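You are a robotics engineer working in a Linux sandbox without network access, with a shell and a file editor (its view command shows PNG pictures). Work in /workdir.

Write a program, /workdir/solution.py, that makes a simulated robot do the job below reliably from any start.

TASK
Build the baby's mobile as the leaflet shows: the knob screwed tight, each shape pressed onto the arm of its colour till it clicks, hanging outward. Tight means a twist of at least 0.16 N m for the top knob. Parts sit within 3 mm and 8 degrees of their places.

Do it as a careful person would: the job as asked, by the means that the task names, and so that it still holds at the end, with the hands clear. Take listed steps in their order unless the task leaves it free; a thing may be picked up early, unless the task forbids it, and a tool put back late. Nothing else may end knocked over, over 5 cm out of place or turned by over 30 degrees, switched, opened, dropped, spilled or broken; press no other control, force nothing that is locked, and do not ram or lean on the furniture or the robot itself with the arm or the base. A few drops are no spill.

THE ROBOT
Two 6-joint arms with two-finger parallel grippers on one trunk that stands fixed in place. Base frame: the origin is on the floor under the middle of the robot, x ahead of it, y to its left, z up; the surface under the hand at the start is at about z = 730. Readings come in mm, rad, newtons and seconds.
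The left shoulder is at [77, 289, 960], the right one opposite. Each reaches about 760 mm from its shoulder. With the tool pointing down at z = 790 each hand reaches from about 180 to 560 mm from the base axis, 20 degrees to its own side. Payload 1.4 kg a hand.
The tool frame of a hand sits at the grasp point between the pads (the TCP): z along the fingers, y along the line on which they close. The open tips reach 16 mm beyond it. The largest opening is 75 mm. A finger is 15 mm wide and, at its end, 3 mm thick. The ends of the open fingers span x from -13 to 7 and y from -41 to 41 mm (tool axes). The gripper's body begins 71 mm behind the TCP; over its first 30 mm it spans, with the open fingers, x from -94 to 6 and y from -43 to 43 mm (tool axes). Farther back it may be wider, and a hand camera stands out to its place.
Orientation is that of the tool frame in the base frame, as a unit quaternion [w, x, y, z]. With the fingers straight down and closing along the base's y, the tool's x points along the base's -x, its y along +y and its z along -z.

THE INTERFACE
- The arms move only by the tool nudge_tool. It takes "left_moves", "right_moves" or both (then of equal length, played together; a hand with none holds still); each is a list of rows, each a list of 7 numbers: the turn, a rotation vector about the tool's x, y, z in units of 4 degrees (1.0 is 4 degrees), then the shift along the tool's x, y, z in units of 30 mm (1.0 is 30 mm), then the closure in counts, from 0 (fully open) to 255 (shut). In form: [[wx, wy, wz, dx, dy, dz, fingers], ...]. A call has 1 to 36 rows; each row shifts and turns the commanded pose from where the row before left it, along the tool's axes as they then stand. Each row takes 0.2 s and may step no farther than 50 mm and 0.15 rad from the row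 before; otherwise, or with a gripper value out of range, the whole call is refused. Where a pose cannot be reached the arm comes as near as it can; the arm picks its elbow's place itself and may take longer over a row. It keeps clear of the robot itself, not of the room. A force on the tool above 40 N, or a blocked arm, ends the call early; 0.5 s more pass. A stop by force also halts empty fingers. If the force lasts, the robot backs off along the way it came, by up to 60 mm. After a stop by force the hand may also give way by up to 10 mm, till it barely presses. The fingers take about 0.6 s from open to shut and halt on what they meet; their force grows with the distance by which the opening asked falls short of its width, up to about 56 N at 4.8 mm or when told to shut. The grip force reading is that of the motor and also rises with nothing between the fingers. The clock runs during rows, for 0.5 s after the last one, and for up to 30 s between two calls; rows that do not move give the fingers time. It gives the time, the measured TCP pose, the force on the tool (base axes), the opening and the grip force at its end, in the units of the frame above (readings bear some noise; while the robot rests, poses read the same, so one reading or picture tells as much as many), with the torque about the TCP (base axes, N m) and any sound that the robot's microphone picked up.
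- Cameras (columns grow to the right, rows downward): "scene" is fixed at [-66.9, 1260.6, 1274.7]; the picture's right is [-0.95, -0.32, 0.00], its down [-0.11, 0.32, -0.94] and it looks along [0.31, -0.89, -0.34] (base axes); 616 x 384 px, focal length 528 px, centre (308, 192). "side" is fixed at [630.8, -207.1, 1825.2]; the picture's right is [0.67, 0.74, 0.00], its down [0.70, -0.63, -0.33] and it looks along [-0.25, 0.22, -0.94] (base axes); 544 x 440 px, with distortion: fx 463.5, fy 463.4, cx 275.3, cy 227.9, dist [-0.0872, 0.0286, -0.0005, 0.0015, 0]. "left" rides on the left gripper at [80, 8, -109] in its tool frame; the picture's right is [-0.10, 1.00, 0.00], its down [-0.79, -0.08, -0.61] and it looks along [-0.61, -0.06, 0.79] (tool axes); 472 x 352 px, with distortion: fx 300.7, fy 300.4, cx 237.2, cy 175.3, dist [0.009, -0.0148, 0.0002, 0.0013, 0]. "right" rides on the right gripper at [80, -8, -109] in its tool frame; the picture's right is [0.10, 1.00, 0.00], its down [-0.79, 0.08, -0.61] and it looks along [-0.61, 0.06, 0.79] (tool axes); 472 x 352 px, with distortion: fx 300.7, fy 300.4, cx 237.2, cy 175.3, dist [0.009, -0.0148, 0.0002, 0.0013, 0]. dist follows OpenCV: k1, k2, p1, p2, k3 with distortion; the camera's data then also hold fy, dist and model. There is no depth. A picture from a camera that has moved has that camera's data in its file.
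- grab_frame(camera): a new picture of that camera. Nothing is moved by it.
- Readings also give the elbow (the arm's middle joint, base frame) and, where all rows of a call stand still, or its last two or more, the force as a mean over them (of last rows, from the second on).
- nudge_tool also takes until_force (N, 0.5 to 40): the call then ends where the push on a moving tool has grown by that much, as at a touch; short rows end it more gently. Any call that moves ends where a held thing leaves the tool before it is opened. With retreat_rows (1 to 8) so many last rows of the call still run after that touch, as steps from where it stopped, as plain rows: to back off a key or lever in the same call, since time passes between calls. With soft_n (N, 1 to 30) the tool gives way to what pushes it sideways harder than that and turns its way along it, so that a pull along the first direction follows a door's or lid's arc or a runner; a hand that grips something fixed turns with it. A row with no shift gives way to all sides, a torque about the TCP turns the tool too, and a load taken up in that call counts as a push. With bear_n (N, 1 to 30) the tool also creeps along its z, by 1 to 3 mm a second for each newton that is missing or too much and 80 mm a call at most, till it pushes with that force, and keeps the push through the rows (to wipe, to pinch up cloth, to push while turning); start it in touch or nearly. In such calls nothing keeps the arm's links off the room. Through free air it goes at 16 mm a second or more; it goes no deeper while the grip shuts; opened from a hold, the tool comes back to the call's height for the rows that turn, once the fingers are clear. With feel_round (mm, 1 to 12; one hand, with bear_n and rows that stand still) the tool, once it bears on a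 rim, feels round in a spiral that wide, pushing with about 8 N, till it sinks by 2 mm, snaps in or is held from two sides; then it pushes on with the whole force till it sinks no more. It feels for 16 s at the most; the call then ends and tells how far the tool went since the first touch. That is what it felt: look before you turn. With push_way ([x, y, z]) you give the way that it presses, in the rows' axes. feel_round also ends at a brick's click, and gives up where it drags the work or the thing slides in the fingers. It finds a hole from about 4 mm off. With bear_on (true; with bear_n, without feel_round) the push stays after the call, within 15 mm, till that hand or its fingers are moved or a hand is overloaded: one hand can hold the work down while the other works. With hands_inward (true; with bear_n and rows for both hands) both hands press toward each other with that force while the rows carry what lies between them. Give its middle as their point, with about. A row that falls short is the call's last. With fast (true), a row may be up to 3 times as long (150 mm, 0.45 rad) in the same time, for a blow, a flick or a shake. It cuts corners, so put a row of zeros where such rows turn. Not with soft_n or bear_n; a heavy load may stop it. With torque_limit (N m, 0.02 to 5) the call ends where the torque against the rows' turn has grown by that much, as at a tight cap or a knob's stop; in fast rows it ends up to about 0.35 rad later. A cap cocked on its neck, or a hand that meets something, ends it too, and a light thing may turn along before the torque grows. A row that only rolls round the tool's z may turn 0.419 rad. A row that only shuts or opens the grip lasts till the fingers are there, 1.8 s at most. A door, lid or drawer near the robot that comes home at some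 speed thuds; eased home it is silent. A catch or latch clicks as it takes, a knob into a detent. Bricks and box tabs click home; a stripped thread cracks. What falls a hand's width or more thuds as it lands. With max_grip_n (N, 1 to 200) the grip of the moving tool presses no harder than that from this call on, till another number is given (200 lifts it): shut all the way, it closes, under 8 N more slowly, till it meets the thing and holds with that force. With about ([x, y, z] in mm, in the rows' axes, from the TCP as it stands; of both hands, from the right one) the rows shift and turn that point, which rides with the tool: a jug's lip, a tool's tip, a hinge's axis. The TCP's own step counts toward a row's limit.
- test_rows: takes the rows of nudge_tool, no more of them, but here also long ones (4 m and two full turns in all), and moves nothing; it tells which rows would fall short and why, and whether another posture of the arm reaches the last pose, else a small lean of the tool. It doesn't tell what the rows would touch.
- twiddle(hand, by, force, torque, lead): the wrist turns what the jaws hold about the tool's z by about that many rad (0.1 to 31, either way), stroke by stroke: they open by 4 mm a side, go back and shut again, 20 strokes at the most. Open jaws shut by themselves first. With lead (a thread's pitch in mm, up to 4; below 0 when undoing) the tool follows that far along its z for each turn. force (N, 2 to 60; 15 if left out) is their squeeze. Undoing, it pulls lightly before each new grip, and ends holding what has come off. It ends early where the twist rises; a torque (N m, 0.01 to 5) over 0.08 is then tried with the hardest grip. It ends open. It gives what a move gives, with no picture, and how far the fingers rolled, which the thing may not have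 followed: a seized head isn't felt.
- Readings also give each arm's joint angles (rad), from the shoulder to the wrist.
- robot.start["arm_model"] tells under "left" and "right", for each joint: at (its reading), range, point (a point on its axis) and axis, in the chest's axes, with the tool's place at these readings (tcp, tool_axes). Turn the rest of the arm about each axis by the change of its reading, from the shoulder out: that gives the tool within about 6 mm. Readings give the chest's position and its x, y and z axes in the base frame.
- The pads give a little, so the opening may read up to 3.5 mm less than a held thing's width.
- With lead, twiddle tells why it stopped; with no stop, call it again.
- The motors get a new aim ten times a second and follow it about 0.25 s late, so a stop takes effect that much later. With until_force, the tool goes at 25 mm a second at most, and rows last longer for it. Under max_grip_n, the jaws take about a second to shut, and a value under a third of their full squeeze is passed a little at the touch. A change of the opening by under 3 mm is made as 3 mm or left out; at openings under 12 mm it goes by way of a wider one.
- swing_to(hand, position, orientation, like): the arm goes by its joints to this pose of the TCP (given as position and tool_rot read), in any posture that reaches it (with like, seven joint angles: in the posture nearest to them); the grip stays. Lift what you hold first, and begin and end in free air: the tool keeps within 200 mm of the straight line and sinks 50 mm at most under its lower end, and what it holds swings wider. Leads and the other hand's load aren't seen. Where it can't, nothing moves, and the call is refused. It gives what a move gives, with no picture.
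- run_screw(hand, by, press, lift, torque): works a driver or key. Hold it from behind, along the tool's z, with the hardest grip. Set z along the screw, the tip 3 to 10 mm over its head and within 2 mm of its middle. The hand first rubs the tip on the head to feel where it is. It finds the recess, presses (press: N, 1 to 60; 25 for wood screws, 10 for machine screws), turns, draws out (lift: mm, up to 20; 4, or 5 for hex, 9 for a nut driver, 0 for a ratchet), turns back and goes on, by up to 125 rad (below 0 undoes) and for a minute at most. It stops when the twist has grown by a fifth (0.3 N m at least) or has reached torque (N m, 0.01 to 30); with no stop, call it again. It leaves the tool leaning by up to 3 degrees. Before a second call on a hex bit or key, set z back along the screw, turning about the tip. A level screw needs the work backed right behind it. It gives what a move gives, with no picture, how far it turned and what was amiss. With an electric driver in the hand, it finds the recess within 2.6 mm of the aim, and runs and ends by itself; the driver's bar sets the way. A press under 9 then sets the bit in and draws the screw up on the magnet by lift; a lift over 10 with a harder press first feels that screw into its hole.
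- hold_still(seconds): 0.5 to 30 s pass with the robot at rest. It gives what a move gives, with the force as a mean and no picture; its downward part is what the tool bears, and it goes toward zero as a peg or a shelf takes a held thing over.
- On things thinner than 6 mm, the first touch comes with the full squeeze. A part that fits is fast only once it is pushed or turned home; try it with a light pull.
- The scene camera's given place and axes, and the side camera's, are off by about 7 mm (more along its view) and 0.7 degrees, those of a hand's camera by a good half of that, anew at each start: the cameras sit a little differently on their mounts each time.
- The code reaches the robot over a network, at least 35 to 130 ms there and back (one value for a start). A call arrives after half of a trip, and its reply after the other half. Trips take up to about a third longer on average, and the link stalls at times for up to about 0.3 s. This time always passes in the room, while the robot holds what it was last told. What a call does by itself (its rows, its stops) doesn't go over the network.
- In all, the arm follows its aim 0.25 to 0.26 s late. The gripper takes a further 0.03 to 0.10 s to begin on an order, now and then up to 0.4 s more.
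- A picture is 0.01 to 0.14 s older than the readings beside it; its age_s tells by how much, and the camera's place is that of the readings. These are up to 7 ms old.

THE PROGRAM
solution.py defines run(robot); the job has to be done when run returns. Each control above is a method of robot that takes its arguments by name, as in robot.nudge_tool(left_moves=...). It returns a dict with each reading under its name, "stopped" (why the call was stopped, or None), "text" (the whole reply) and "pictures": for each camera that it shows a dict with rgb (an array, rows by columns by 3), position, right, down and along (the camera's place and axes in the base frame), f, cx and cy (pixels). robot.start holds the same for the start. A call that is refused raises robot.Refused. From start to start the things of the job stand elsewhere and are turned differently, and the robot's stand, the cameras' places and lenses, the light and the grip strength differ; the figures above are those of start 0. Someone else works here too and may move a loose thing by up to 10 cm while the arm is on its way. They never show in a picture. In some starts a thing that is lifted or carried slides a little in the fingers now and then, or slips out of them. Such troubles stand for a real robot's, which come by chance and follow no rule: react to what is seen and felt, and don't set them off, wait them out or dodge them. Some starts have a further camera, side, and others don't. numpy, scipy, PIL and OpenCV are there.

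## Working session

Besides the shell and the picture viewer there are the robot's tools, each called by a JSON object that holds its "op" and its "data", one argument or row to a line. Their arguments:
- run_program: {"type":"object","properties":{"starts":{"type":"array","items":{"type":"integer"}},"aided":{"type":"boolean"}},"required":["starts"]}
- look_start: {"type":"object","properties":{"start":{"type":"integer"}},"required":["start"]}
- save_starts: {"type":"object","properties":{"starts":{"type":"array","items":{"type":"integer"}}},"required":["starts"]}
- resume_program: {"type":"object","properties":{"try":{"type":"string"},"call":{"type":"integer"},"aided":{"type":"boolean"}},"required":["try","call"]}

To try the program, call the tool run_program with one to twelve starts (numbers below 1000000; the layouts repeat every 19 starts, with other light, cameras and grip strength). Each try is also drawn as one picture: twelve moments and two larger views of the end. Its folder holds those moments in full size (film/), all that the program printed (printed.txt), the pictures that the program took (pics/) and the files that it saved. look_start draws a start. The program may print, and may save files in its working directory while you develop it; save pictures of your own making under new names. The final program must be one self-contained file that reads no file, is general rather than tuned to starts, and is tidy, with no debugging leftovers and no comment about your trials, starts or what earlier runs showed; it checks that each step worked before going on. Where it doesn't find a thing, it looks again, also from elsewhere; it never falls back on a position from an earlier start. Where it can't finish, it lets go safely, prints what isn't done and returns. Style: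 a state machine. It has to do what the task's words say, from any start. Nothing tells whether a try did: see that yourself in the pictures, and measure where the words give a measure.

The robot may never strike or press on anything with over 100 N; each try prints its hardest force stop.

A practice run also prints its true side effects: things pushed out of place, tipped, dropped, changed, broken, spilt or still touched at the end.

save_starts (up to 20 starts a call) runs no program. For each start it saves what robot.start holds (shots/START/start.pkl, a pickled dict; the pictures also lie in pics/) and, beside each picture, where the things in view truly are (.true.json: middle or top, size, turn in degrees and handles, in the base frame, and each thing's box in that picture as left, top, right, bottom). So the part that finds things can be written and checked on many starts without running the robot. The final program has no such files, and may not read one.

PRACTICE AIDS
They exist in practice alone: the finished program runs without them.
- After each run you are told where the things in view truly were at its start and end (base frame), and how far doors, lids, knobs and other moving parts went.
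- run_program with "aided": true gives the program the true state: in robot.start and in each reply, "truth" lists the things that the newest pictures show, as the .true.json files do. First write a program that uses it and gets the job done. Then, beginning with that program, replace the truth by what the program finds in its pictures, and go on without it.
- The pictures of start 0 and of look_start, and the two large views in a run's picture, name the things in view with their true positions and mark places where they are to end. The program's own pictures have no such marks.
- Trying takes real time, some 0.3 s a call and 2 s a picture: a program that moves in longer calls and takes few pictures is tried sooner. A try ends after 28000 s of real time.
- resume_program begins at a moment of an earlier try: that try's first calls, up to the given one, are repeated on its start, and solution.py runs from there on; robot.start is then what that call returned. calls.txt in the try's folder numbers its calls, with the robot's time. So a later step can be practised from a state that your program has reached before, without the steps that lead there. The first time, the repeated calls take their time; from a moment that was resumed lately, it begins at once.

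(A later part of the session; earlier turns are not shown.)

```bash
cd /workdir; cat src/a_head.py src/b_kin.py
```

```text
"""Builds the table mobile: foot, mast, hub disc, three arms, top knob, six shapes.

The hands' cameras match mesh models of the parts to their pictures. One Kalman filter keeps the parts' poses together
with the errors of both arms, so that every picture also calibrates the arm that took it. A planner chooses grasps and
paths that are free of collisions, and a state machine takes each part from where it lies to its seat and checks it.
Lengths are in mm and angles in rad, unless a name says degrees. A pose is a 4 x 4 matrix.
"""
import copy
from collections import Counter, namedtuple
from contextlib import suppress
from enum import Enum, auto
from functools import lru_cache
from itertools import product

import cv2
import numpy as np
from scipy.spatial import ConvexHull, cKDTree
from scipy.spatial.transform import Rotation

# ---------------------------------------------------------------------------------------------------------------------
# Poses

AHEAD, LEFT, UP = np.eye(3)
DEGREE = np.pi / 180
norm = np.linalg.norm


def unit(vector):
    return np.asarray(vector, float) / norm(vector)


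def frame(position=(0, 0, 0), turn=(0, 0, 0)):
    """The pose with this position and this turn, given as a rotation vector or as a matrix."""
    pose, turn = np.eye(4), np.array(turn, float)
    pose[:3, :3] = turn if turn.ndim == 2 else cv2.Rodrigues(turn)[0]
    pose[:3, 3] = position
    return pose


def shift(x=0.0, y=0.0, z=0.0):
    return frame((x, y, z))


def spin(axis, degrees):
    return frame(turn=axis * degrees * DEGREE)


def inverse(pose):
    return frame(-pose[:3, 3] @ pose[:3, :3], pose[:3, :3].T)


def carried(pose, points):
    return points @ pose[:3, :3].T + pose[:3, 3]


def twist(pose):
    """Position and rotation vector of a pose, as six numbers."""
    return np.concatenate([pose[:3, 3], Rotation.from_matrix(pose[:3, :3]).as_rotvec()])


def untwist(six):
    return frame(six[:3], six[3:])


def between(start, end):
    return twist(inverse(start) @ end)


def adjoint(pose):
    """Takes a small twist given in the pose's own frame to the frame in which the pose is given."""
    (x, y, z), turn, out = pose[:3, 3], pose[:3, :3], np.zeros((6, 6))
    out[:3, :3] = out[3:, 3:] = turn
    out[:3, 3:] = np.array([[0, -z, y], [z, 0, -x], [-y, x, 0]]) @ turn
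    return out


def swing(start, end):
    """The smallest turn that takes one direction to another."""
    start, end = unit(start), unit(end)
    axis = np.cross(start, end)
    if norm(axis) < 1e-6:
        axis = np.cross(start, np.roll(start, 1) + (0.3, 0.5, 0.7))
    return frame(turn=unit(axis) * np.arccos(np.clip(start @ end, -1, 1)))


def turned(pose, turn, centre=None):
    """The pose after a turn given in the outer frame, about its own origin or about another centre."""
    centre = pose[:3, 3] if centre is None else np.asarray(centre, float)
    return frame(centre) @ turn @ frame(-centre) @ pose


def yaw_of(pose):
    return np.arctan2(pose[1, 0], pose[0, 0]) / DEGREE


def wrapped(degrees):
    return (degrees + 180) % 360 - 180


def spread(across, along, tilt_degrees, yaw_degrees, axis=UP):
    """Covariance of a twist, from its deviations across and along an axis, and in tilt of it and yaw about it."""
    on, cov = np.outer(axis, axis), np.zeros((6, 6))
    cov[:3, :3] = across ** 2 * (np.eye(3) - on) + along ** 2 * on
    cov[3:, 3:] = (tilt_degrees ** 2 * (np.eye(3) - on) + yaw_degrees ** 2 * on) * DEGREE ** 2
    return cov


# ---------------------------------------------------------------------------------------------------------------------
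# The arms

SIDES = {"left": 1, "right": -1}
OTHER = {"left": "right", "right": "left"}
SHOULDERS = {side: np.array([60.0, 300.0 * sign, 960.0]) for side, sign in SIDES.items()}
SHOULDER_OFFSET, UPPER_ARM, FOREARM, ELBOW_KINK, WRIST_LINK = 20.0, 264.0, np.hypot(60, 245), np.arctan2(60, 245), 74.0
WRIST_TO_TCP = np.array([44.0, 0.0, 166.3])
LINK_MASSES = np.array([1.4, 1.0, 0.47, 0.4, 0.6])
STIFFNESS = np.array([300.0, 300.0, 300.0, 24.0, 24.0, 10.0])  # N m for each rad
# The elbow stops short of its full stretch, where the force reading is of no use.
LOWEST = np.array([-2.0, -1.3, 0.5, -1.536, 0.035, -2.059])
HIGHEST = np.array([2.0, 2.05, 2.95, 1.536, 3.107, 2.059])
FULL_OPENING = 75.0


def arm_chain(side, joints):
    """A point on each joint's axis, the axes, and the tool's pose."""
    sign = SIDES[side]
    out = np.array([np.cos(joints[0]), -sign * np.sin(joints[0]), 0])
    across = np.array([-out[1], out[0], 0])
    pitch = joints[1] + joints[2] + joints[3]
    angles = np.array([joints[1], joints[1] + joints[2] - ELBOW_KINK, pitch, pitch + np.pi / 2])
    upper, fore, link, swivel = np.sin(angles)[:, None] * out + np.cos(angles)[:, None] * UP
    steps = [SHOULDERS[side], SHOULDER_OFFSET * out, UPPER_ARM * upper, FOREARM * fore, WRIST_LINK * link, 0 * UP]
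    points = np.cumsum(steps, 0)
    z = link * np.sin(joints[4]) - sign * across * np.cos(joints[4])
    y = across * np.sin(joints[4]) + sign * link * np.cos(joints[4])
    cos, sin = np.cos(joints[5]), sign * np.sin(joints[5])
    turn = np.stack([swivel * cos - y * sin, y * cos + swivel * sin, z], 1)
    axes = np.array([-sign * UP, across, across, across, -sign * swivel, -sign * z])
    return points, axes, frame(points[5] + turn @ WRIST_TO_TCP, turn)


def tool_pose(side, joints):
    return arm_chain(side, joints)[2]


def arm_joints(side, poses):
    """The joint angles for one pose of the tool or for an array of them; NaN where it is out of reach."""
    sign = SIDES[side]
    x, z = poses[..., :3, 0], poses[..., :3, 2]
    wrist = poses[..., :3, 3] - poses[..., :3, :3] @ WRIST_TO_TCP - SHOULDERS[side]
    heading = np.arctan2(wrist[..., 1], wrist[..., 0])
    cos, sin = np.cos(heading), np.sin(heading)
    pitch = np.arctan2(z[..., 0] * cos + z[..., 1] * sin, z[..., 2]) % (2 * np.pi)
    swivel = np.stack([np.cos(pitch) * cos, np.cos(pitch) * sin, -np.sin(pitch)], -1)
    sideways = np.arccos(np.clip(sign * (z[..., 0] * sin - z[..., 1] * cos), -1, 1))
    roll = np.arctan2(-sign * np.sum(np.cross(z, swivel) * x, -1), np.sum(swivel * x, -1))
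    out = np.hypot(wrist[..., 0], wrist[..., 1]) - SHOULDER_OFFSET - WRIST_LINK * np.sin(pitch)
    up = wrist[..., 2] - WRIST_LINK * np.cos(pitch)
    bend = (out ** 2 + up ** 2 - UPPER_ARM ** 2 - FOREARM ** 2) / (2 * UPPER_ARM * FOREARM)
    bend = np.arccos(np.where(np.abs(bend) < 1, bend, np.nan))
    lean = np.arctan2(out, up) - np.arctan2(FOREARM * np.sin(bend), UPPER_ARM + FOREARM * np.cos(bend))
    return np.stack([-sign * heading, lean, bend + ELBOW_KINK, pitch - lean - bend - ELBOW_KINK, sideways, roll], -1)


def leeway(joints):
    """How far the joints are from their nearest limit; below zero if they are beyond it."""
    return np.nan_to_num(np.minimum(joints - LOWEST, HIGHEST - joints).min(-1), nan=-1.0)


def weight_torques(side, joints):
    """The torques (N m) of the arm's own weight about its joints."""
    points, axes, tool = arm_chain(side, joints)
    centres = np.vstack([(points[1:4] + points[2:5]) / 2, points[4], points[4] + 70 * tool[:3, 2]])
    beyond = np.triu(np.ones((6, 5)), -1) * LINK_MASSES
    moment = beyond @ centres - beyond.sum(1)[:, None] * points
    return 9.81e-3 * (moment[:, 0] * axes[:, 1] - moment[:, 1] * axes[:, 0])


def camera_mount(side):
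    """The pose of a hand's camera in the tool frame, as built."""
    sign = SIDES[side]
    axes = np.array([[-0.0975 * sign, 0.9952, 0], [-0.7873, -0.077 * sign, -0.6118], [-0.609, -0.0595 * sign, 0.791]])
    return frame((80, 7.65 * sign, -109), Rotation.from_matrix(axes.T).as_matrix())
```

```bash
cd /workdir; cat dev/dbg.py; cat dev/plib.py; cat dev/show.py; ls runs/045_start18 runs/045_start18/film; for L in $(seq 0 18); do python3 tr.py $L | grep -E "hanging|arm|foot|mast|disc|knob" | awk -v L=$L '{printf "%s\n", $0}' > /tmp/tr_$L.txt; done; cat /tmp/tr_18.txt
```

```text
import sys,glob
sys.path.insert(0,'/workdir')
from mont import mont
class _D: n=0;clock=0;lines=[];truth={}
DEV=_D()
def log(*a): print(*a)
def overlay(s,scale=2,names=None,crop=None,dots=True):
    im=cv2.resize((255*s.picture.rgb[:LAST_ROW+20,:,::-1].clip(0,1)**.8).astype(np.uint8),None,fx=scale,fy=scale,interpolation=cv2.INTER_CUBIC)
    for n in (names or s.world.things()) if dots else []:
        if n not in s.world: continue
        T=s.world.relative(s.camera,n);o=s.picture.outline(MODELS[n],T,s.screens(n,T))
        if len(o.points)==0: continue
        for u,k in zip(s.picture.pixels(carried(T,o.points)),o.outer):
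            cv2.circle(im,tuple(np.round((u+.5)*scale-.5).astype(int).tolist()),1 if scale>2.5 else 0,((255,0,255) if k else (255,255,0)) if n in s.matches else (0,0,255),-1)
    if crop: im=im[int(crop[1]*scale):int(crop[3]*scale),int(crop[0]*scale):int(crop[2]*scale)]
    return im
PAL=np.array([(0,0,0),(0,90,0),(110,170,210),(255,255,255),(180,160,255),(0,0,255),(0,130,255),(0,255,255),(170,200,0),(255,80,0),(200,0,150),(128,128,128)],np.uint8)
def middle_of(w,n): return carried(w.pose(n),MODELS[n].middle)
def rundir(r): return sorted(glob.glob(f'/workdir/runs/{r}*'))[0]
def pics_of(r):
    f=open(rundir(r)+'/pics.pkl','rb');out={}
    while True:
        try: e=pickle.load(f)
        except EOFError: return out
        out[e[0]]=e
def sight_of(e,world=None):
    w=loads(e[2])
    if world is not None:
        for s in SIDES: world.read(s,w.joints[s],w.opening[s])
        w=world
    DEV.truth=e[5]
    if not hasattr(w,'balance'): w.balance=dict.fromkeys(SIDES,np.ones(3,np.float32))
    return Sight(w,e[1],dict(e[3],rgb=cv2.imdecode(e[4],1)))
def job_of(r,n):
    c=pickle.load(open(rundir(r)+'/cks.pkl','rb'));return loads(c[max(k for k in c if k<=n)])
def world_of(L): return loads(open(f'dev/worlds/{L}.pkl','rb').read())[0]
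def built(w,site,yaw,shapes=SHAPES):
    w=copy.deepcopy(w);c=spread(1,1,1,1)
    w.add('foot',None,frame((*site,BOARD_Z))@spin(UP,yaw),c);w.add('mast','foot',shift(z=12),c);w.add('disc','mast',shift(z=160),c)
    for k,a in enumerate(ARMS): w.add(a,'mast',shift(z=168+10*k)@spin(UP,ARMS[a][2]),c)
    w.add('knob','mast',shift(z=198),c)
    for n in shapes:
        arm=next(a for a in ARMS if SHAPES[n] in ARMS[a]);w.add(n,arm,spin(UP,180*ARMS[arm].index(SHAPES[n]))@shift(PIN_RADIUS,0,9.5),c)
    return w
def pitch_of(G):
    z=G.tools[:,:3,2];return np.degrees(np.arctan2(-z[:,0],-z[:,2]))   # 0 from the top, +90 from outside, -90 from inside
def feasible(p,side,pose,rise,back=BACK_OFF):
    c=p.costs(side,pose,rise,back);return np.array([np.isfinite(c[k]) and p.clear(side,pose,rise,k,back) for k in range(len(c))])
# show.py RUN cols scale "n1,n2" [crop] [raw|lab] : pictures with the outlines after study
P=pics_of(sys.argv[1]);cols=int(sys.argv[2]);sc=float(sys.argv[3]);ns=list(P) if sys.argv[4]=='all' else [int(x) for x in sys.argv[4].split(',')]
crop=eval(sys.argv[5]) if len(sys.argv)>5 else None;mode=sys.argv[6] if len(sys.argv)>6 else ''
ims=[]
for n in ns:
    s=sight_of(P[min(k for k in P if k>=n)])
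    if 'board' in s.world and mode!='raw' and mode!='pre': s.study()
    c=crop
    if isinstance(crop,tuple) and isinstance(crop[0],str):
        u=s.picture.pixels(carried(s.world.relative(s.camera,crop[0]),np.array(crop[2] if len(crop)>2 else MODELS[crop[0]].middle,float)));u=np.clip(u,crop[1],np.array([472,282])-crop[1]).round();c=(*(u-crop[1]),*(u+crop[1]))
    im=overlay(s,sc,crop=c,dots=mode!='raw');cv2.putText(im,f'{n} {s.side}',(4,14),0,.5,(255,255,255),1);ims.append(im)
    if mode=='lab': ims.append(cv2.resize(PAL[s.picture.labels[:282]],None,fx=sc,fy=sc,interpolation=0))
    if mode=='both': ims.append(overlay(s,sc,crop=c,dots=False))
mont(ims,'v/a.png',cols)
runs/045_start18:
calls.pkl
calls.txt
cks.pkl
film
film.png
log.txt
pics
pics.pkl
printed.txt
solution.py

runs/045_start18/film:
00_0s.png
01_47s.png
02_90s.png
03_152s.png
04_236s.png
05_373s.png
06_522s.png
07_725s.png
08_898s.png
09_1117s.png
10_1311s.png
11_1560s.png
start 18 | greboar 468,52,782 y-90 t0; hubdisc 693,324,734 y-159 t0; mobmast 368,52,749 y100 t90; oraarm 458,280,748 y-92 t0; pinarm 378,330,748 y87 t0; topknob 561,156,751 y144 t0; weifoot 508,52,760 y-90 t0; yelarm 519,342,748 y-90 t0; bluclou 428,-333,799 y0 t5; orasun 365,-223,745 y42 t74; pinhear 351,-121,744 y-156 t74; purmoon 653,-213,750 y0 t95; teafish 558,-334,800 y0 t5; yelstar 628,-58,740 y135 t79
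```

View /workdir/shots/18/pics/000_scene.png

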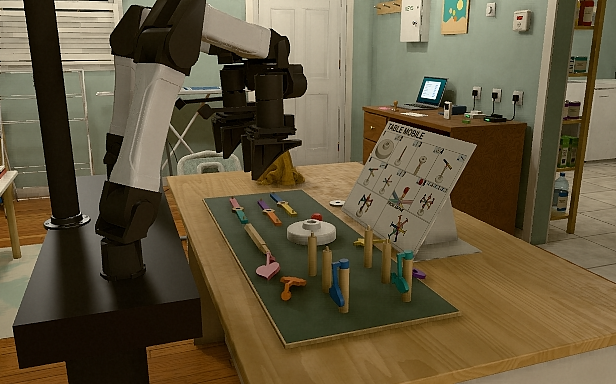

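```bash
cd /workdir; cat > dev/y1.py <<'EOF'
j=job_of(sys.argv[1],int(sys.argv[2]));w=j.world;name=sys.argv[3]
print('pose',w.pose(name).round(2),'board',w.pose('board')[:3,3],yaw_of(w.pose('board')), 'in board', carried(inverse(w.pose('board')),w.pose(name)[:3,3]), BOARD_HALF)
print({n:(w.parent[n],w.pose(n)[:3,3].round()) for n in w.things()}, 'clutter',w.clutter)
p=Planner(w,name);G=p.grasps;side='right'
tools=p.start.pose@G.tools
jo=w.rough_joints(side,tools);lw=leeway(jo)
print(len(tools),'reach',(lw>0).sum(),(lw>0.05).sum())
c=p.costs(side,p.start);print('finite',np.isfinite(c).sum())
rows=[]
for k in np.flatnonzero(lw>-0.02):
    op=G.widths[k]+2*FINGER_PLAY
    g=p.obstacles[side].gaps(jo[k],op,tools[k])
    if (g-GRASP_GAPS).min()>-6:
        ways=[way for part in (1,0.3,0.65) for way in (tools[k]@shift(z=-part*BACK_OFF),shift(z=part*LIFT)@tools[k])]
        gs=np.array([p.obstacles[side].gaps(w.rough_joints(side,e),op,e) for e in ways])
        rows.append(((g-GRASP_GAPS).min(),k,G.widths[k].round(1),G.firm[k],np.degrees(np.arccos(-tools[k][2,2])).round(),lw[k].round(2),c[k].round(1),g[:3],gs.min(0)[:3],min(leeway(w.rough_joints(side,np.array(ways)))).round(2)))
for r in sorted(rows,key=lambda r:-r[0])[:25]: print(*r)
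EOF
dev/r.sh dev/y1.py 045_start18 771 moon; ./lg 045_start18 | grep -n "moon" | head -20
```

```text
pose [[  -0.34   -0.91    0.24  661.92]
 [  -0.01    0.26    0.97 -177.98]
 [  -0.94    0.33   -0.09  755.78]
 [   0.      0.      0.      1.  ]] board [471.3   53.24 739.  ] -89.97175649305505 in board [231.31 190.5   16.8 ] [460. 170.]
{'board': (None, array([471.,  53., 739.])), 'leaflet': (None, array([681.,  53., 734.])), 'foot': (None, array([362.,  97., 739.])), 'mast': ('foot', array([362.,  98., 751.])), 'disc': ('mast', array([363.,  88., 921.])), 'knob': ('mast', array([363.,  95., 949.])), 'yellow/blue arm': ('mast', array([363.,  95., 919.])), 'pink/teal arm': ('mast', array([363.,  95., 929.])), 'orange/purple arm': ('mast', array([363.,  95., 939.])), 'cloud': ('yellow/blue arm', array([467., 110., 928.])), 'fish': ('pink/teal arm', array([404., 192., 940.])), 'moon': (None, array([ 662., -178.,  756.])), 'star': ('yellow/blue arm', array([259.,  80., 930.])), 'heart': ('pink/teal arm', array([323.,  -2., 938.])), 'sun': ('orange/purple arm', array([428.,  12., 947.]))} clutter [array([631.99, 687.29, 730.  ]), array([556.76, 665.88, 730.  ])]
3986 reach 173 170
finite 77
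4.457020016986235 814 18.0 False 25.0 0.2 0.8 [14.59  5.96 54.16] [25.09  5.96 59.63] 0.13
4.457020016986121 809 18.0 False 39.0 0.57 0.5 [14.8   5.96 47.39] [25.24  2.23 54.34] 0.54
4.457020016986121 810 18.0 False 31.0 0.43 0.4 [11.64  5.96 51.3 ] [22.14  5.96 61.06] 0.39
4.457020016986121 812 18.0 False 31.0 0.43 0.4 [14.92  5.96 53.64] [25.42  5.96 63.51] 0.39
4.457020016986121 813 18.0 False 31.0 0.45 0.4 [12.81  5.96 52.92] [23.31  5.96 62.65] 0.4
4.457020016986121 815 18.0 False 25.0 0.18 1.0 [15.17  5.96 54.95] [25.67  5.96 59.25] 0.11
4.457020016986121 816 18.0 False 25.0 0.22 0.7 [13.9   5.96 53.29] [24.4   5.96 60.05] 0.15
4.457020016986007 811 18.0 False 31.0 0.44 0.4 [13.96  5.96 53.27] [24.46  5.96 63.08] 0.39
3.563766059391611 808 18.0 False 39.0 0.57 0.5 [13.49  5.06 45.56] [23.93  1.48 52.64] 0.54
3.0637660593915825 807 18.0 False 39.0 0.56 0.5 [11.29  4.56 44.06] [21.73  1.23 50.88] 0.54
0.7549987720962008 1611 51.2 False 34.0 0.41 1.5 [ 3.04  2.25 53.61] [13.54  2.25 62.61] 0.37
0.6617376395603969 1610 51.2 False 34.0 0.39 1.5 [ 0.96  2.25 51.95] [11.46  2.25 60.88] 0.36
-1.4997207212624062 805 18.0 False 48.0 0.64 0.6 [12.46  0.   28.44] [20.86 -8.7  36.09] 0.62
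-2.1002657739665436 1609 51.2 False 34.0 0.39 inf [-1.8   1.75 49.67] [ 8.7   1.75 58.51] 0.35
-2.499720721262406 803 18.0 False 48.0 0.64 0.6 [11.18 -1.   27.14] [19.58 -9.92 35.09] 0.62
-3.329985460891635 801 18.0 False 57.0 0.68 0.8 [13.03 -1.83 17.87] [ 18.02 -10.68  26.79] 0.67
-3.8422890334763906 1108 12.5 False 41.0 0.47 0.5 [20.04 -2.34 47.57] [30.21  1.52 57.07] 0.44
-4.707771042286526 353 18.0 False 65.0 0.09 2.8 [-4.41 13.53 32.54] [ 1.38 11.18 30.22] 0.09
-4.999720721262406 806 18.0 False 48.0 0.65 0.6 [14.81 -3.5  30.26] [23.21 -8.7  38.32] 0.63
-4.999720721262463 804 18.0 False 48.0 0.65 0.6 [13.18 -3.5  28.78] [21.58 -9.67 36.98] 0.63
-5.656896368443813 1901 51.9 False 34.0 0.44 inf [-5.36 -3.46 48.63] [ 5.14 -0.29 57.29] 0.41
-5.800006303551186 1107 12.5 False 41.0 0.46 0.6 [18.16 -4.3  45.93] [28.32 -0.69 55.24] 0.43
-5.811649270991325 879 18.0 False 22.0 0.11 1.0 [14.94 -4.31 52.51] [25.44  1.   59.42] 0.09
15:[44 70s] == LOCATE moon real 70 cpu 9
16:[46 75s] == CHOOSE moon real 74 cpu 10
507:[760 1426s] choose (moon): no grasp in reach
508:[760 1426s] == RECOVER moon real 2276 cpu 209
509:[762 1440s] == CHOOSE moon real 2286 cpu 210
510:[762 1440s] == LOCATE moon real 2286 cpu 210
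511:[765 1447s] == CHOOSE moon real 2293 cpu 210
512:[765 1447s] choose (moon): no grasp in reach
513:[765 1447s] == RECOVER moon real 2306 cpu 222
514:[767 1461s] == CHOOSE moon real 2314 cpu 222
515:[767 1461s] == LOCATE moon real 2314 cpu 222
516:[769 1463s] == CHOOSE moon real 2317 cpu 223
517:[769 1463s] choose (moon): no grasp in reach
518:[769 1463s] == RECOVER moon real 2328 cpu 233
519:[771 1475s] == CHOOSE moon real 2336 cpu 233
520:[771 1475s] == LOCATE moon real 2336 cpu 233
521:[773 1477s] == CHOOSE moon real 2338 cpu 234
522:[773 1477s] choose (moon): no grasp in reach
523:[773 1477s] == RECOVER moon real 2352 cpu 245
524:[775 1490s] == CHOOSE moon real 2360 cpu 245
```

```bash
cd /workdir; cat src/e_vis.py | tail -c +11000
```

```text
arseness) & (contrast > 4), inside > 0.35, outside < 0.5))
        away = between(pose, guess)
        return Match(guess, information, -weighted.T @ offset, support, filled, clean,
                     away @ stiffness @ away, counted.sum(), outline.share)

    def slip(self, model, pose, screens):
        """A twist along the model's slide with which its few telling edges fit clearly better, or None."""
        outline, slide = self.outline(model, pose, screens), np.array(model.slide, float)
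        motion = self.project(outline, pose)[1] @ slide
        weights = outline.lengths * (np.sum(motion * outline.normals, 1) / (norm(motion, axis=1) + 1e-9)) ** 2
        telling = weights > 0.25 * outline.lengths
        if weights[telling].sum() < 8:
            return None
        parts = np.linspace(-1, 1, 121)
        at = np.array([self.pixels(carried(pose @ untwist(part * slide), outline.points[telling])) for part in parts])
        normals, colours = outline.normals[telling], outline.colours[telling]
        inner, outer = (cv2.remap(self.light, (at + k * normals).astype(np.float32), None, cv2.INTER_LINEAR,
                                  borderMode=cv2.BORDER_REPLICATE) for k in (-0.8, 0.8))
        parted = self.share_of(colours, at - 1.8 * normals, 0.6) * (1 - self.share_of(colours, at + 2.2 * normals, 0.6))
        evidence = np.clip((norm(inner - outer, axis=2) - 4) / 30, 0, 1) * np.where(outline.outer[telling], 0.4 + parted, 0.5)
        score = (evidence * self.shows(at)) @ weights[telling]
        best = score.argmax()
        clearly = score[best] > 1.5 * score[57:64].max() + 3 and score[best] > 0.35 * weights[telling].sum()
        return parts[best] * slide if clearly else None


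def convincing(match, least=0.6):
    return (match is not None and match.surprise < 30 and match.support >= least
            and 2 * match.support + match.filled >= 3 * least and match.filled >= least - 0.35)


def merit(match):
    return 2 * match.support + match.filled + match.clean - 0.005 * match.surprise


def upright(mast):
    """The mast's pose on the foot once it stands straight in its socket."""
    return shift(z=BOSS_TOP - SOCKET_DEPTH) @ spin(UP, yaw_of(mast))


def leaning(mast, way, degrees):
    """The mast's pose on the foot as it leans in its socket toward a direction of its own frame."""
    return upright(mast) @ shift(z=SOCKET_DEPTH / 2) @ spin(np.cross(UP, way), degrees) @ shift(z=-SOCKET_DEPTH / 2)


def lies_oddly(name, pose):
    """Whether a loose part is turned otherwise than it would be laid out."""
    if name in SHAPES:
        return pose[2, 0] ** 2 < 0.7 and pose[2, 2] < 0.9
    return {"mast": abs(pose[2, 2]) > 0.3, "disc": abs(pose[2, 2]) < 0.9}.get(name, pose[2, 2] < 0.9)


def rest_doubt(world, name, pose):
    """How sure the height and tilt are of a thing that has been found to lie at about this pose."""
    model, to_board = MODELS[name], inverse(world.pose("board")) @ pose
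    inside = (BOARD_HALF - np.abs(carried(to_board, np.vstack([model.mass_centre, model.shell]))[:, :2])).min(1)
    level = inside[0] > 12 or inside.max() < -8
    if name in SHAPES or not level:
        return spread(40, 5, 10, 0.5 if name == "knob" else 30, pose[2, :3])
    return spread(40, 0.5, 0.5, 0.5 if name == "knob" and abs(pose[2, 2]) > 0.9 else 30, pose[2, :3])


class Sight:
    """One picture of a hand's camera, and what it tells the world."""

    def __init__(self, world, side, shot):
        self.world, self.side, self.camera, self.picture = world, side, (side, "camera"), Picture(shot, world.balance[side])
        self.matches, self.missed, self.view = {}, {}, inverse(world.pose(self.camera))
        self.fingers = self.cover(side, self.gripper(side), self.gripper(side).faces)

    def gripper(self, side):
        return gripper_model(round(2 * self.world.opening[side]) / 2)

    def screens(self, name, pose):
        """The meshes, in the camera's frame, of all that may stand before a thing at this pose."""
        centre, radius = carried(pose, MODELS[name].middle), MODELS[name].radius
        others = [(other, MODELS[other]) for other in self.world.things() if other != name]
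        screens, view = [], inverse(self.world.pose(self.camera))
        for other, model in others + [(side, self.gripper(side)) for side in SIDES]:
            place = view @ self.world.pose(other)
            middle = carried(place, model.middle)
            angles = [np.arcsin(r / norm(c)) if r < norm(c) else np.pi for c, r in ((centre, radius), (middle, model.radius))]
            if np.arccos(np.clip(unit(centre) @ unit(middle), -1, 1)) < sum(angles) + 0.05:
                screens.append((carried(place, model.verts), model.faces))
        return screens

    def take(self, name, match):
        self.world.observe(self.camera, name, match.pose, match.information, match.gradient)
        self.matches[name] = match
        self.world.best_view[name] = max(self.world.best_view.get(name, 0), match.length * match.support)

    def unslip(self, name, match):
        """Moves a part along its slide if it fits better there, and gives the match to go on with."""
        model, world = MODELS[name], self.world
        slip = model.slide and self.picture.slip(model, match.pose, self.screens(name, match.pose))
        if slip is not None:
            to_ends = np.outer(model.slide, model.slide)
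            pose = match.pose @ untwist(slip)
            better = self.picture.match(model, pose, world.doubt(self.camera, name) + to_ends / 900, self.screens(name, pose))
            if convincing(better) and better.support > match.support:
                world.value[name] = world.value[name] @ untwist(slip)
                world.loosen(name, to_ends / 4)
                return better
        return match

    def calibrate_colours(self):
        """Balances the camera's colours on the board's felt."""
        blobs = self.blobs(self.picture.labels == COLOURS.index("green"), 1500)
        if blobs:
            felt = np.median(self.picture.light[blobs[0][:, 1], blobs[0][:, 0]], 0) / self.world.balance[self.side]
            self.world.balance[self.side] = ((FELT + 40) / (felt + 40)).astype(np.float32)

    def calibrate_mount(self):
        """Measures the camera's seat on the hand from the outline of the empty fingers."""
        match = self.picture.match(self.gripper(self.side), self.world.relative(self.camera, self.side),
                                   self.world.doubt(self.camera, self.side), [])
        if match is not None and match.support > 0.55 and match.surprise < 30:
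            self.take(self.side, match)

    def in_view(self, name):
        points = carried(self.world.relative(self.camera, name), MODELS[name].cloud[:150])
        return np.mean(self.picture.shows(self.picture.pixels(points)) & (points[:, 2] < 750))

    def compare(self, name, extra=0):
        pose = self.world.relative(self.camera, name)
        return self.picture.match(MODELS[name], pose, self.world.doubt(self.camera, name) + extra, self.screens(name, pose))

    def recapture(self, name, key, cov):
        """Seeks a thing near its place, supposing that an entry of the world's state has shifted as cov says."""
        slope = self.world.relative_slope(self.camera, name)[:, self.world.slot[key]]
        match = self.compare(name, slope @ cov @ slope.T)
        if not convincing(match, 0.7) or match.surprise > 16:
            return False
        self.world.loosen(key, cov)
        if self.world.loose(key):
            self.world.sure.discard(key)
        self.take(name, match)
        return True

    def suspects(self, name):
        """What may have shifted if a thing isn't quite at its place, and how far; the mildest first."""
        world = self.world
        root = world.root(name)
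        holder, up = world.parent[root], world.pose(root)[2, :3]
        if holder in SIDES:
            arm = [((holder, "slack"), spread(2, 2, 0.3, 0.3))] if holder != self.side else []
            return arm + [(root, spread(1.5, 1.5, 2.5, 2.5)), (root, spread(5, 5, 12, 12))]
        if root == name and not world.children(name):
            return [(name, spread(8, 3, 8, 15, up))]
        slides = [(root, spread(2, 0, 0, 2)), (root, spread(8, 0, 0, 12))]
        if name == root:
            return slides
        return [("mast", WOBBLE), (name, spread(1.5, 3, 3, 6)), slides[0], ("mast", 9 * WOBBLE), slides[1]]

    def realign(self):
        """Seeks the board supposing that less is known of the arm's errors than the world holds."""
        trial = copy.deepcopy(self.world)
        trial.distrust(self.side)
        pose = trial.relative(self.camera, "board")
        match = self.picture.match(MODELS["board"], pose, trial.doubt(self.camera, "board"), self.screens("board", pose))
        if convincing(match, 0.72) and match.length > 250:
            self.world.distrust(self.side)
            self.take("board", match)

    def on_plane(self, pixels, z):
        camera = self.world.pose(self.camera)
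        rays = self.picture.rays(pixels) @ camera[:3, :3].T
        return camera[:3, 3] + rays * ((z - camera[2, 3]) / np.minimum(rays[:, 2], -1e-3))[:, None]

    def cover(self, key, model, faces):
        """The pixels that these faces of a model cover."""
        mask = np.zeros(self.picture.labels.shape, np.uint8)
        corners = carried(self.world.relative(self.camera, key), model.verts)[faces]
        for triangle in self.picture.pixels(corners[corners[:, :, 2].min(1) > 25]).round().astype(np.int32):
            cv2.fillConvexPoly(mask, triangle, 1)
        return mask > 0

    def patches(self, colour, but=None):
        """The patches of a colour that no known thing but one accounts for: pixels, middle and area of each."""
        mask = (self.picture.labels == colour) & ~self.fingers
        for name in self.world.things():
            model = MODELS[name]
            if name != but and colour in model.colours and mask.any() and self.in_view(name) > 0:
                mask &= ~self.cover(name, model, model.faces[model.colours == colour])
        mask = cv2.morphologyEx(mask[:LAST_ROW].astype(np.uint8), cv2.MORPH_OPEN, np.ones((3, 3), np.uint8))
        count, numbers, stats, centres = cv2.connectedComponentsWithStats(mask)
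        for k in np.flatnonzero(stats[1:, cv2.CC_STAT_AREA] >= 60) + 1:
            middle = self.on_plane(centres[k], BOARD_Z + 8)[0]
            depth = carried(inverse(self.world.pose(self.camera)), middle)[2]
            if depth < 640 and 150 < middle[0] < 860 and abs(middle[1]) < 800:
                area = stats[k, cv2.CC_STAT_AREA] * (depth / self.picture.focal[0]) ** 2
                yield np.argwhere(numbers == k)[:, ::-1], middle, area

    def guesses(self, name, patch):
        """Resting poses in which the thing would cover this patch, the best first: score, oddness and pose of each."""
        model, view = MODELS[name], inverse(self.world.pose(self.camera))
        cloud, colours = model.cloud[:220], model.colours[model.cloud_faces[:220]]
        own = colours == model.main_colour
        anchor, spots = cloud[own].mean(0), patch[::len(patch) // 50 + 1]
        near = 1 + 2 * np.sqrt(len(patch) / own.sum())
        posts = carried(self.world.pose("board"), np.array([(x, y, POST_HEIGHT + 1) for x, y in POSTS]))
        tries = []
        for rest, (ground, margin) in product(model.rests(), ((BOARD_Z, 8), (TABLE_Z, -8))):
            middle = self.on_plane(patch.mean(0), ground + carried(rest, anchor)[2])[0]
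            lying = frame(-anchor @ rest[:3, :3].T, rest[:3, :3])
            yaws = range(0, model.yaw_period if abs(rest[2, 2]) > 0.99 else 360, 10)
            poses = np.array([frame(middle) @ spin(UP, yaw) @ lying for yaw in yaws])
            borne = self.world.ground(poses[:, :3] @ np.append(model.mass_centre, 1), margin) == ground
            if borne.any():
                tries.append((lies_oddly(name, rest), poses[borne]))
        if name in SHAPES:
            middle = self.on_plane(patch.mean(0), posts[0, 2] + anchor[2])[0]
            tries += [(False, [frame(post) @ spin(UP, yaw) @ spin(LEFT, 5) for yaw in range(0, 360, 10)])
                      for post in posts if norm((post - middle)[:2]) < 55]
        found = []
        for odd, poses in tries:
            pixels = np.array([self.picture.pixels(carried(view @ pose, cloud)) for pose in poses])
            columns, rows = np.clip(pixels, 0, self.picture.size - 1).astype(int).transpose(2, 0, 1)
            shown = self.picture.shows(pixels) & ~self.fingers[rows, columns]
            inside = np.sum(self.picture.share_of(colours, pixels, 1) * shown, 1) / (0.7 * shown.sum(1) + 0.3 * len(cloud))
            gaps = np.array([cKDTree(each[own]).query(spots)[0] for each in pixels])
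            score = inside * np.exp(-(gaps / near) ** 2).mean(1)
            peaks = np.flatnonzero((score >= np.roll(score, 1)) & (score >= np.roll(score, -1)))
            found += [(score[k] - 0.03 * odd, odd, poses[k]) for k in peaks[np.argsort(-score[peaks])[:2]]]
        return sorted(found, key=lambda guess: -guess[0])

    def find(self, name, to_beat=0.0):
        """Seeks a loose part anywhere in the picture, and enters it in the world if it is there.

        That it lies in an odd way, or far off the board, is believed only from close by.
        """
        model, view, best = MODELS[name], inverse(self.world.pose(self.camera)), None
        least, most = PATCH_AREAS[kind(name)]
        for patch, middle, area in self.patches(model.main_colour, name):
            if 0.3 * least < area < most and name not in self.world:
                self.world.hints[name].append(middle)
            close = norm(carried(view, middle)) < CLOSE
            guesses = self.guesses(name, patch) if least < area < most and (close or off_edge(self.world, middle) > -140) else []
            guesses = [guess for guess in guesses if close or not guess[1]]
            for score, odd, pose in guesses[:5]:
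                if score < max(0.3, 0.75 * guesses[0][0]):
                    break
                cov = spread(4, 7, 10 if name in SHAPES else 4, 12 if model.yaw_period < 360 else 8, pose[2, :3])
                match = self.picture.match(model, view @ pose, cov, self.screens(name, view @ pose))
                if convincing(match, 0.78) and match.share > (0.8 if odd else 0.6) and match.clean > 0.6:
                    if merit(match) - ODDNESS * odd > to_beat:
                        to_beat, best = merit(match) - ODDNESS * odd, (pose, match)
        if best is not None:
            pose, match = best
            self.world.add(name, None, pose, rest_doubt(self.world, name, pose))
            self.take(name, match)
            better = self.unslip(name, match)
            if better is not match:
                self.take(name, better)
        return best is not None

    def blobs(self, mask, least):
        """The pixels of each large patch of a mask, the largest first."""
        mask = cv2.morphologyEx((mask & ~self.fingers)[:LAST_ROW].astype(np.uint8), cv2.MORPH_OPEN, np.ones((3, 3), np.uint8))
        count, numbers, stats, _ = cv2.connectedComponentsWithStats(mask)
        sizes = stats[1:, cv2.CC_STAT_AREA]
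        return [np.argwhere(numbers == k + 1)[:, ::-1] for k in np.argsort(-sizes) if sizes[k] >= least]

    def felt(self):
        """Points of the board's felt."""
        blobs = self.blobs(self.picture.labels == COLOURS.index("green"), 1500)
        points = self.on_plane(np.concatenate(blobs + [np.zeros((0, 2))])[::5], BOARD_Z)
        return points[(points[:, 0] > 120) & (points[:, 0] < 800) & (np.abs(points[:, 1]) < 800)]

    def whiteness(self, points):
        """For points of the room: 1 where the picture is white, -1 where it has another colour, 0 where it can't tell."""
        pixels = self.picture.pixels(carried(self.view, points))
        columns, rows = np.moveaxis(np.clip(pixels, 0, self.picture.size - 1).astype(int), -1, 0)
        told = self.picture.shows(pixels) & ~self.fingers[rows, columns]
        return told * np.where(self.picture.labels[rows, columns] == COLOURS.index("white"), 1, -1)

    def note_clutter(self):
        """Takes each large vivid patch beside the board for a heap that the arms have to keep off."""
        for blob in self.blobs(self.picture.vivid, 1200):
            points = self.on_plane(blob, TABLE_Z + 45)
            (x, y), radius = cv2.minEnclosingCircle(points[:, :2].astype(np.float32))
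            centre = np.array([x, y, TABLE_Z])
            known = any(norm(centre - other) < 60 for other in self.world.clutter)
            if 60 < radius < 190 and x > 300 and self.world.ground(centre) == TABLE_Z and not known:
                self.world.clutter.append(centre)

    def follow(self, name):
        """Refines a known thing's pose, and seeks it again if it has moved. Notes it as missed if it ought to show."""
        world, match = self.world, self.compare(name) if self.in_view(name) > 0.08 else None
        if match is None:
            return
        loose = world.loose(name)
        if convincing(match):
            doubtful = loose and match.support < 0.85 and match.share > 0.7 and match.length > 0.8 * world.best_view[name]
            if not (doubtful and self.find(name, merit(match) + 0.15)):
                self.take(name, match if world.children(name) else self.unslip(name, match))
        elif name == "board":
            self.realign()
        elif name in PARTS and match.share > 0.25 and match.length > 70:
            found = loose and match.support < 0.85 and self.find(name)
            if not (found or any(self.recapture(name, *each) for each in self.suspects(name))):
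                self.missed[name] = match

    def review(self):
        """Becomes sure of the loose parts that show well from close by, once no other way of lying fits them better."""
        for name in [name for name in self.matches if self.world.loose(name) and name not in self.world.sure]:
            if norm(carried(self.view, self.world.middle(name))) < CLOSE and self.matches[name].share > 0.7:
                self.find(name, merit(self.matches[name]) + 0.08 - ODDNESS * lies_oddly(name, self.world.pose(name)))
                if self.matches[name].support > 0.72:
                    self.world.sure.add(name)

    def find_mobile(self, reach):
        """Seeks the mobile by the colours of its arms, all round its axis and this far aside. Tells whether they show."""
        world, arms = self.world, [arm for arm in ARMS if self.world.built_in(arm)]
        if not arms:
            return "foot" in self.matches or self.find("foot")
        points = np.concatenate([carried(world.relative("foot", arm), MODELS[arm].cloud[:60]) for arm in arms])
        colours = np.concatenate([MODELS[arm].colours[MODELS[arm].cloud_faces[:60]] for arm in arms])
        foot, bars = world.relative(self.camera, "foot"), colours != COLOURS.index("wood")
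        flat = points[bars, 0] + 1j * points[bars, 1]
        best, scatter = np.zeros(3), np.array([reach, reach, np.pi])
        for blur in (12, 6, 3):
            tries = np.vstack([np.zeros(3), best + scatter * RANDOM.uniform(-1, 1, (6000 if blur > 6 else 1500, 3))])
            moved = flat * np.exp(1j * tries[:, 2:]) + tries[:, :1] + 1j * tries[:, 1:2]
            pixels = self.picture.pixels(carried(foot, np.stack([moved.real, moved.imag, 0 * moved.real + points[bars, 2]], -1)))
            score = np.sum(self.picture.share_of(colours[bars], pixels, blur) * self.picture.shows(pixels), 1)
            best, scatter = tries[score.argmax()], np.array([blur, blur, blur / 60]) * 1.5
        if score.max() < 0.05 * len(flat):
            return False
        stayed = score[0] > 0.9 * score.max()
        if not stayed:
            world.value["foot"] = world.value["foot"] @ frame((*best[:2], 0), best[2] * UP)
        world.loosen("foot", spread(0.5, 0, 0, 1) if stayed else spread(5, 0, 0, 4))
        return True

    def follow_all(self, names):
        """Follows these things, the board and the surest first."""
        for name in sorted(names, key=lambda name: (name != "board", np.trace(self.world.doubt(self.camera, name)))):
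            self.follow(name)

    def mobile_fit(self):
        """The lengths of the mobile's outline that fit the picture, and that don't."""
        return [sum(notes[name].length for name in self.world.mobile() if name in notes) for notes in (self.matches, self.missed)]

    def confirms(self):
        """Whether the picture shows the mobile as the world has it."""
        fitting, missing = self.mobile_fit()
        return any(name in self.matches for name in self.world.mobile()[1:]) and fitting > 3 * missing + 200

    def regain(self):
        """Seeks the mobile anew, with its mast upright. If that fails, the world stays as it was, but isn't sure of it."""
        world, names = self.world, self.world.mobile()
        before = copy.deepcopy((world.__dict__, self.matches, self.missed))
        world.reset("mast", upright(world.value["mast"]), 9 * WOBBLE)
        self.find_mobile(110)
        for name in names:
            self.matches.pop(name, None)
            self.missed.pop(name, None)
        self.follow_all(names)
        log('regain', self.mobile_fit())
        if not self.confirms():
            world.__dict__, self.matches, self.missed = before
            world.sure.discard("foot")

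    def study(self):
        """Follows all known things, and seeks the parts that aren't known."""
        world = self.world
        self.follow_all(world.things())
        for name, match in self.missed.items():
            if world.loose(name) and match.filled < 0.35 and match.support < 0.6 and match.share > 0.45:
                world.forget(name)
        fitting, missing = self.mobile_fit()
        if world.built_in("mast") and missing > 0.7 * fitting + 100:
            self.regain()
        if self.confirms():
            world.sure.add("foot")
        self.view = inverse(world.pose(self.camera))
        for name in PARTS:
            if name not in world:
                self.find(name)
            if name in self.matches and world.loose(name) and not (name in SHAPES and world.pose(name)[2, 2] > 0.9):
                world.touch_ground(name)


# The least and the most that each kind of part shows of its main colour, in square mm.
PATCH_AREAS = {"foot": (6000, 24000), "mast": (1500, 9000), "disc": (350, 3600), "arm": (500, 3600), "knob": (300, 1500),
               "shape": (250, 4500)}
```

```bash
cd /workdir; cat src/d_est.py
```

```text
# ---------------------------------------------------------------------------------------------------------------------
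# What is known: a Kalman filter over the things' poses and the arms' errors

BASE_ERROR = np.diag(np.array([14, 4, 6, 0.3 * DEGREE, 0.5 * DEGREE, 0.3 * DEGREE]) ** 2)
JOINT_ERROR = np.diag((np.array([0.7, 0.9, 1.2, 2.3, 2.3, 2.3]) * DEGREE) ** 2)
SLACK = spread(0.7, 0.7, 0.14, 0.14)
PLAY = spread(0.2, 0.2, 0.05, 0.05)


class World:
    """Each entry of the state has six numbers: a twist on a pose, or an amount for each joint of an arm.

    A thing's pose is kept relative to its parent: None for the room, a side for a hand, or another thing. An arm's
    true pose follows from its readings by the errors of its base, its joints' offsets, their sag under weight and a
    slack that stands for all the rest and is forgotten as the arm moves on.
    """

    def __init__(self):
        errors = [(side, error) for side in SIDES for error in ("base", "offset", "sag", "slack", "camera")]
        self.slot = {key: slice(6 * k, 6 * k + 6) for k, key in enumerate(errors + list(MODELS))}
        self.cov = np.zeros((6 * len(self.slot),) * 2)
        self.value, self.parent, self.joints, self.opening = {}, {}, {}, {}
        self.clutter, self.best_view, self.balance = [], {}, dict.fromkeys(SIDES, np.ones(3, np.float32))
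        self.hints = {name: [] for name in PARTS}  # where a part that isn't known may be
        self.sure = set()  # the parts that have had a close look since they were last moved
        for side in SIDES:
            self.reset((side, "base"), frame((0, 0, -2.5), LEFT * -0.7 * DEGREE), BASE_ERROR)
            self.reset((side, "offset"), np.zeros(6), JOINT_ERROR)
            self.reset((side, "sag"), np.array([0, 0.03, 0.06, 0.5, 1.1, 0]) * DEGREE,
                       np.diag((np.array([0, 0.04, 0.1, 0.4, 0.5, 0]) * DEGREE) ** 2))
            self.reset((side, "slack"), np.eye(4), SLACK)
            self.reset((side, "camera"), camera_mount(side), spread(2.6, 5, 0.3, 0.3))
            self.parent[side, "camera"] = side

    def __contains__(self, name):
        return name in self.parent

    def things(self):
        return [name for name in MODELS if name in self]

    def children(self, parent):
        return [name for name in self.things() if self.parent[name] == parent]

    def loose(self, name):
        """Whether a part is known to lie or hang about by itself."""
        return name in PARTS and name in self and self.parent[name] is None and not self.children(name)

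    def mobile(self):
        """The foot and all that is built on it."""
        return [name for name in self.things() if self.root(name) == "foot"]

    def built_in(self, name):
        return name in self and self.parent[name] in MODELS

    def middle(self, name):
        return carried(self.pose(name), MODELS[name].middle)

    def root(self, name):
        """The thing that this one is built on, or itself."""
        return self.root(self.parent[name]) if self.parent[name] in MODELS else name

    def reset(self, key, value, cov):
        slot = self.slot[key]
        self.value[key] = value
        self.cov[slot], self.cov[:, slot] = 0, 0
        self.cov[slot, slot] = cov

    def add(self, name, parent, pose, cov):
        self.parent[name], self.best_view[name], self.hints[name] = parent, 0, []
        self.sure.discard(name)
        self.reset(name, pose, cov)

    def forget(self, name):
        for child in self.children(name):
            self.forget(child)
        if name in self:
            self.hints[name] = [np.append(self.pose(name)[:2, 3], BOARD_Z)] * 3
            self.sure.discard(name)
            del self.parent[name]

    def loosen(self, key, cov):
        self.cov[self.slot[key], self.slot[key]] += cov

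    def distrust(self, side):
        self.loosen((side, "base"), 0.2 * BASE_ERROR)
        self.loosen((side, "offset"), 0.2 * JOINT_ERROR)

    def read(self, side, joints, opening):
        """Takes in an arm's new readings."""
        travel = norm(joints - self.joints.get(side, joints))
        self.joints[side], self.opening[side] = joints, opening
        if travel > 0.002:
            key, kept = (side, "slack"), np.exp(-travel / 0.7)
            self.value[key] = untwist(kept * twist(self.value[key]))
            self.cov[self.slot[key]] *= kept
            self.cov[:, self.slot[key]] *= kept
            self.loosen(key, (1 - kept ** 2) * SLACK + min(1.0, travel / 0.03) * PLAY)

    def base(self, side):
        return frame(SHOULDERS[side]) @ self.value[side, "base"] @ frame(-SHOULDERS[side])

    def bend(self, side, joints):
        return self.value[side, "offset"] + self.value[side, "sag"] * weight_torques(side, joints)

    def joints_for(self, side, pose):
        """The readings at which the tool truly has this pose."""
        true = arm_joints(side, inverse(self.base(side)) @ pose @ inverse(self.value[side, "slack"]))
        return true - self.bend(side, true - self.value[side, "offset"])

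    def rough_joints(self, side, poses):
        """As joints_for, for an array of poses and to within a degree."""
        return arm_joints(side, inverse(self.base(side)) @ poses) - self.bend(side, self.joints[side])

    def chain(self, side, joints):
        """Where the joints and the tool truly are at these readings."""
        base = self.base(side)
        points, axes, tool = arm_chain(side, joints + self.bend(side, joints))
        return carried(base, points), axes @ base[:3, :3].T, base @ tool @ self.value[side, "slack"]

    def give(self, side, joints, force, point=(0, 0, 0)):
        """How far the joints and links give way when the tool pushes with a force at a point of its frame."""
        points, axes, tool = self.chain(side, joints)
        torques = np.cross(axes, carried(tool, np.asarray(point, float)) - points) @ force / 1000
        return torques * (1 / STIFFNESS + self.value[side, "sag"])

    def pose(self, key):
        if key is None:
            return np.eye(4)
        if key in SIDES:
            return self.chain(key, self.joints[key])[2]
        return self.pose(self.parent[key]) @ self.value[key]

    def relative(self, viewer, key):
        return inverse(self.pose(viewer)) @ self.pose(key)

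    def slope(self, key):
        """How the pose of a thing, a tool or a camera changes with the state, as a twist in its own frame."""
        slope = np.zeros((6, len(self.cov)))
        if key in SIDES:
            points, axes, tool = self.chain(key, self.joints[key])
            by_joint = adjoint(inverse(tool)) @ np.hstack([np.cross(points, axes), axes]).T
            slope[:, self.slot[key, "base"]] = adjoint(inverse(tool) @ self.base(key) @ frame(SHOULDERS[key]))
            slope[:, self.slot[key, "offset"]] = by_joint
            slope[:, self.slot[key, "sag"]] = by_joint * weight_torques(key, self.joints[key])
            slope[:, self.slot[key, "slack"]] = np.eye(6)
        elif key is not None:
            slope = adjoint(inverse(self.value[key])) @ self.slope(self.parent[key])
            slope[:, self.slot[key]] = np.eye(6)
        return slope

    def relative_slope(self, viewer, key):
        return self.slope(key) - adjoint(self.relative(key, viewer)) @ self.slope(viewer)

    def doubt(self, viewer, key):
        """The covariance of one pose as seen from another."""
        slope = self.relative_slope(viewer, key)
        return slope @ self.cov @ slope.T

    def attach(self, name, parent, cov):
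        """From now on the thing moves with another parent; cov tells how far it may have shifted in the change."""
        slope, pose, slot = self.relative_slope(parent, name), self.relative(parent, name), self.slot[name]
        self.cov[slot] = slope @ self.cov
        self.cov[:, slot] = self.cov @ slope.T
        self.parent[name], self.value[name] = parent, pose
        self.sure.discard(name)
        self.loosen(name, cov)

    def observe(self, viewer, key, pose, information, gradient=np.zeros(6)):
        """Takes in a measurement of one pose as seen from another: the Hessian and gradient of its cost near pose."""
        before, change = dict(self.value), np.zeros(len(self.cov))
        for _ in range(3):
            slope = self.relative_slope(viewer, key)
            reach = self.cov @ slope.T
            gain = reach @ np.linalg.inv(np.eye(6) + information @ slope @ reach)
            change = -gain @ (gradient + information @ (between(pose, self.relative(viewer, key)) - slope @ change))
            for entry, value in before.items():
                step = change[self.slot[entry]]
                self.value[entry] = value + step if value.ndim == 1 else value @ untwist(step)
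        self.cov -= gain @ information @ reach.T
        self.cov = (self.cov + self.cov.T) / 2

    def rest(self, name):
        """Takes in that a thing stands level on the ground."""
        pose = self.pose(name)
        level = turned(pose, swing(pose[:3, 2], UP))
        level[2, 3] = self.ground(pose[:3, 3])
        self.observe(None, name, level, np.linalg.inv(spread(1000, 0.3, 0.15, 1000)))

    def touch_ground(self, name):
        """Takes in that a thing that lies about neither sinks into the ground nor floats just over it."""
        for _ in range(2):
            pose, shell = self.pose(name), MODELS[name].shell
            points = carried(pose, shell)
            most, least = (points[:, 2] - self.ground(points, margin) for margin in (-4, 4))
            heights = most if most.min() < -1 else least if 2 < least.min() < 12 else None
            if heights is not None:
                slope = np.append(pose[2, :3], np.cross(shell[heights.argmin()], pose[2, :3]))
                self.observe(None, name, pose, np.outer(slope, slope), slope * heights.min())

    def ground(self, points, margin=0):
        """The height of the board, taken to be wider by a margin, or of the table under each point."""
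        if "board" not in self:
            return np.full(points.shape[:-1], BOARD_Z)
        on_board = (np.abs(carried(inverse(self.value["board"]), points)[..., :2]) < BOARD_HALF + margin).all(-1)
        return np.where(on_board, BOARD_Z, TABLE_Z)
```

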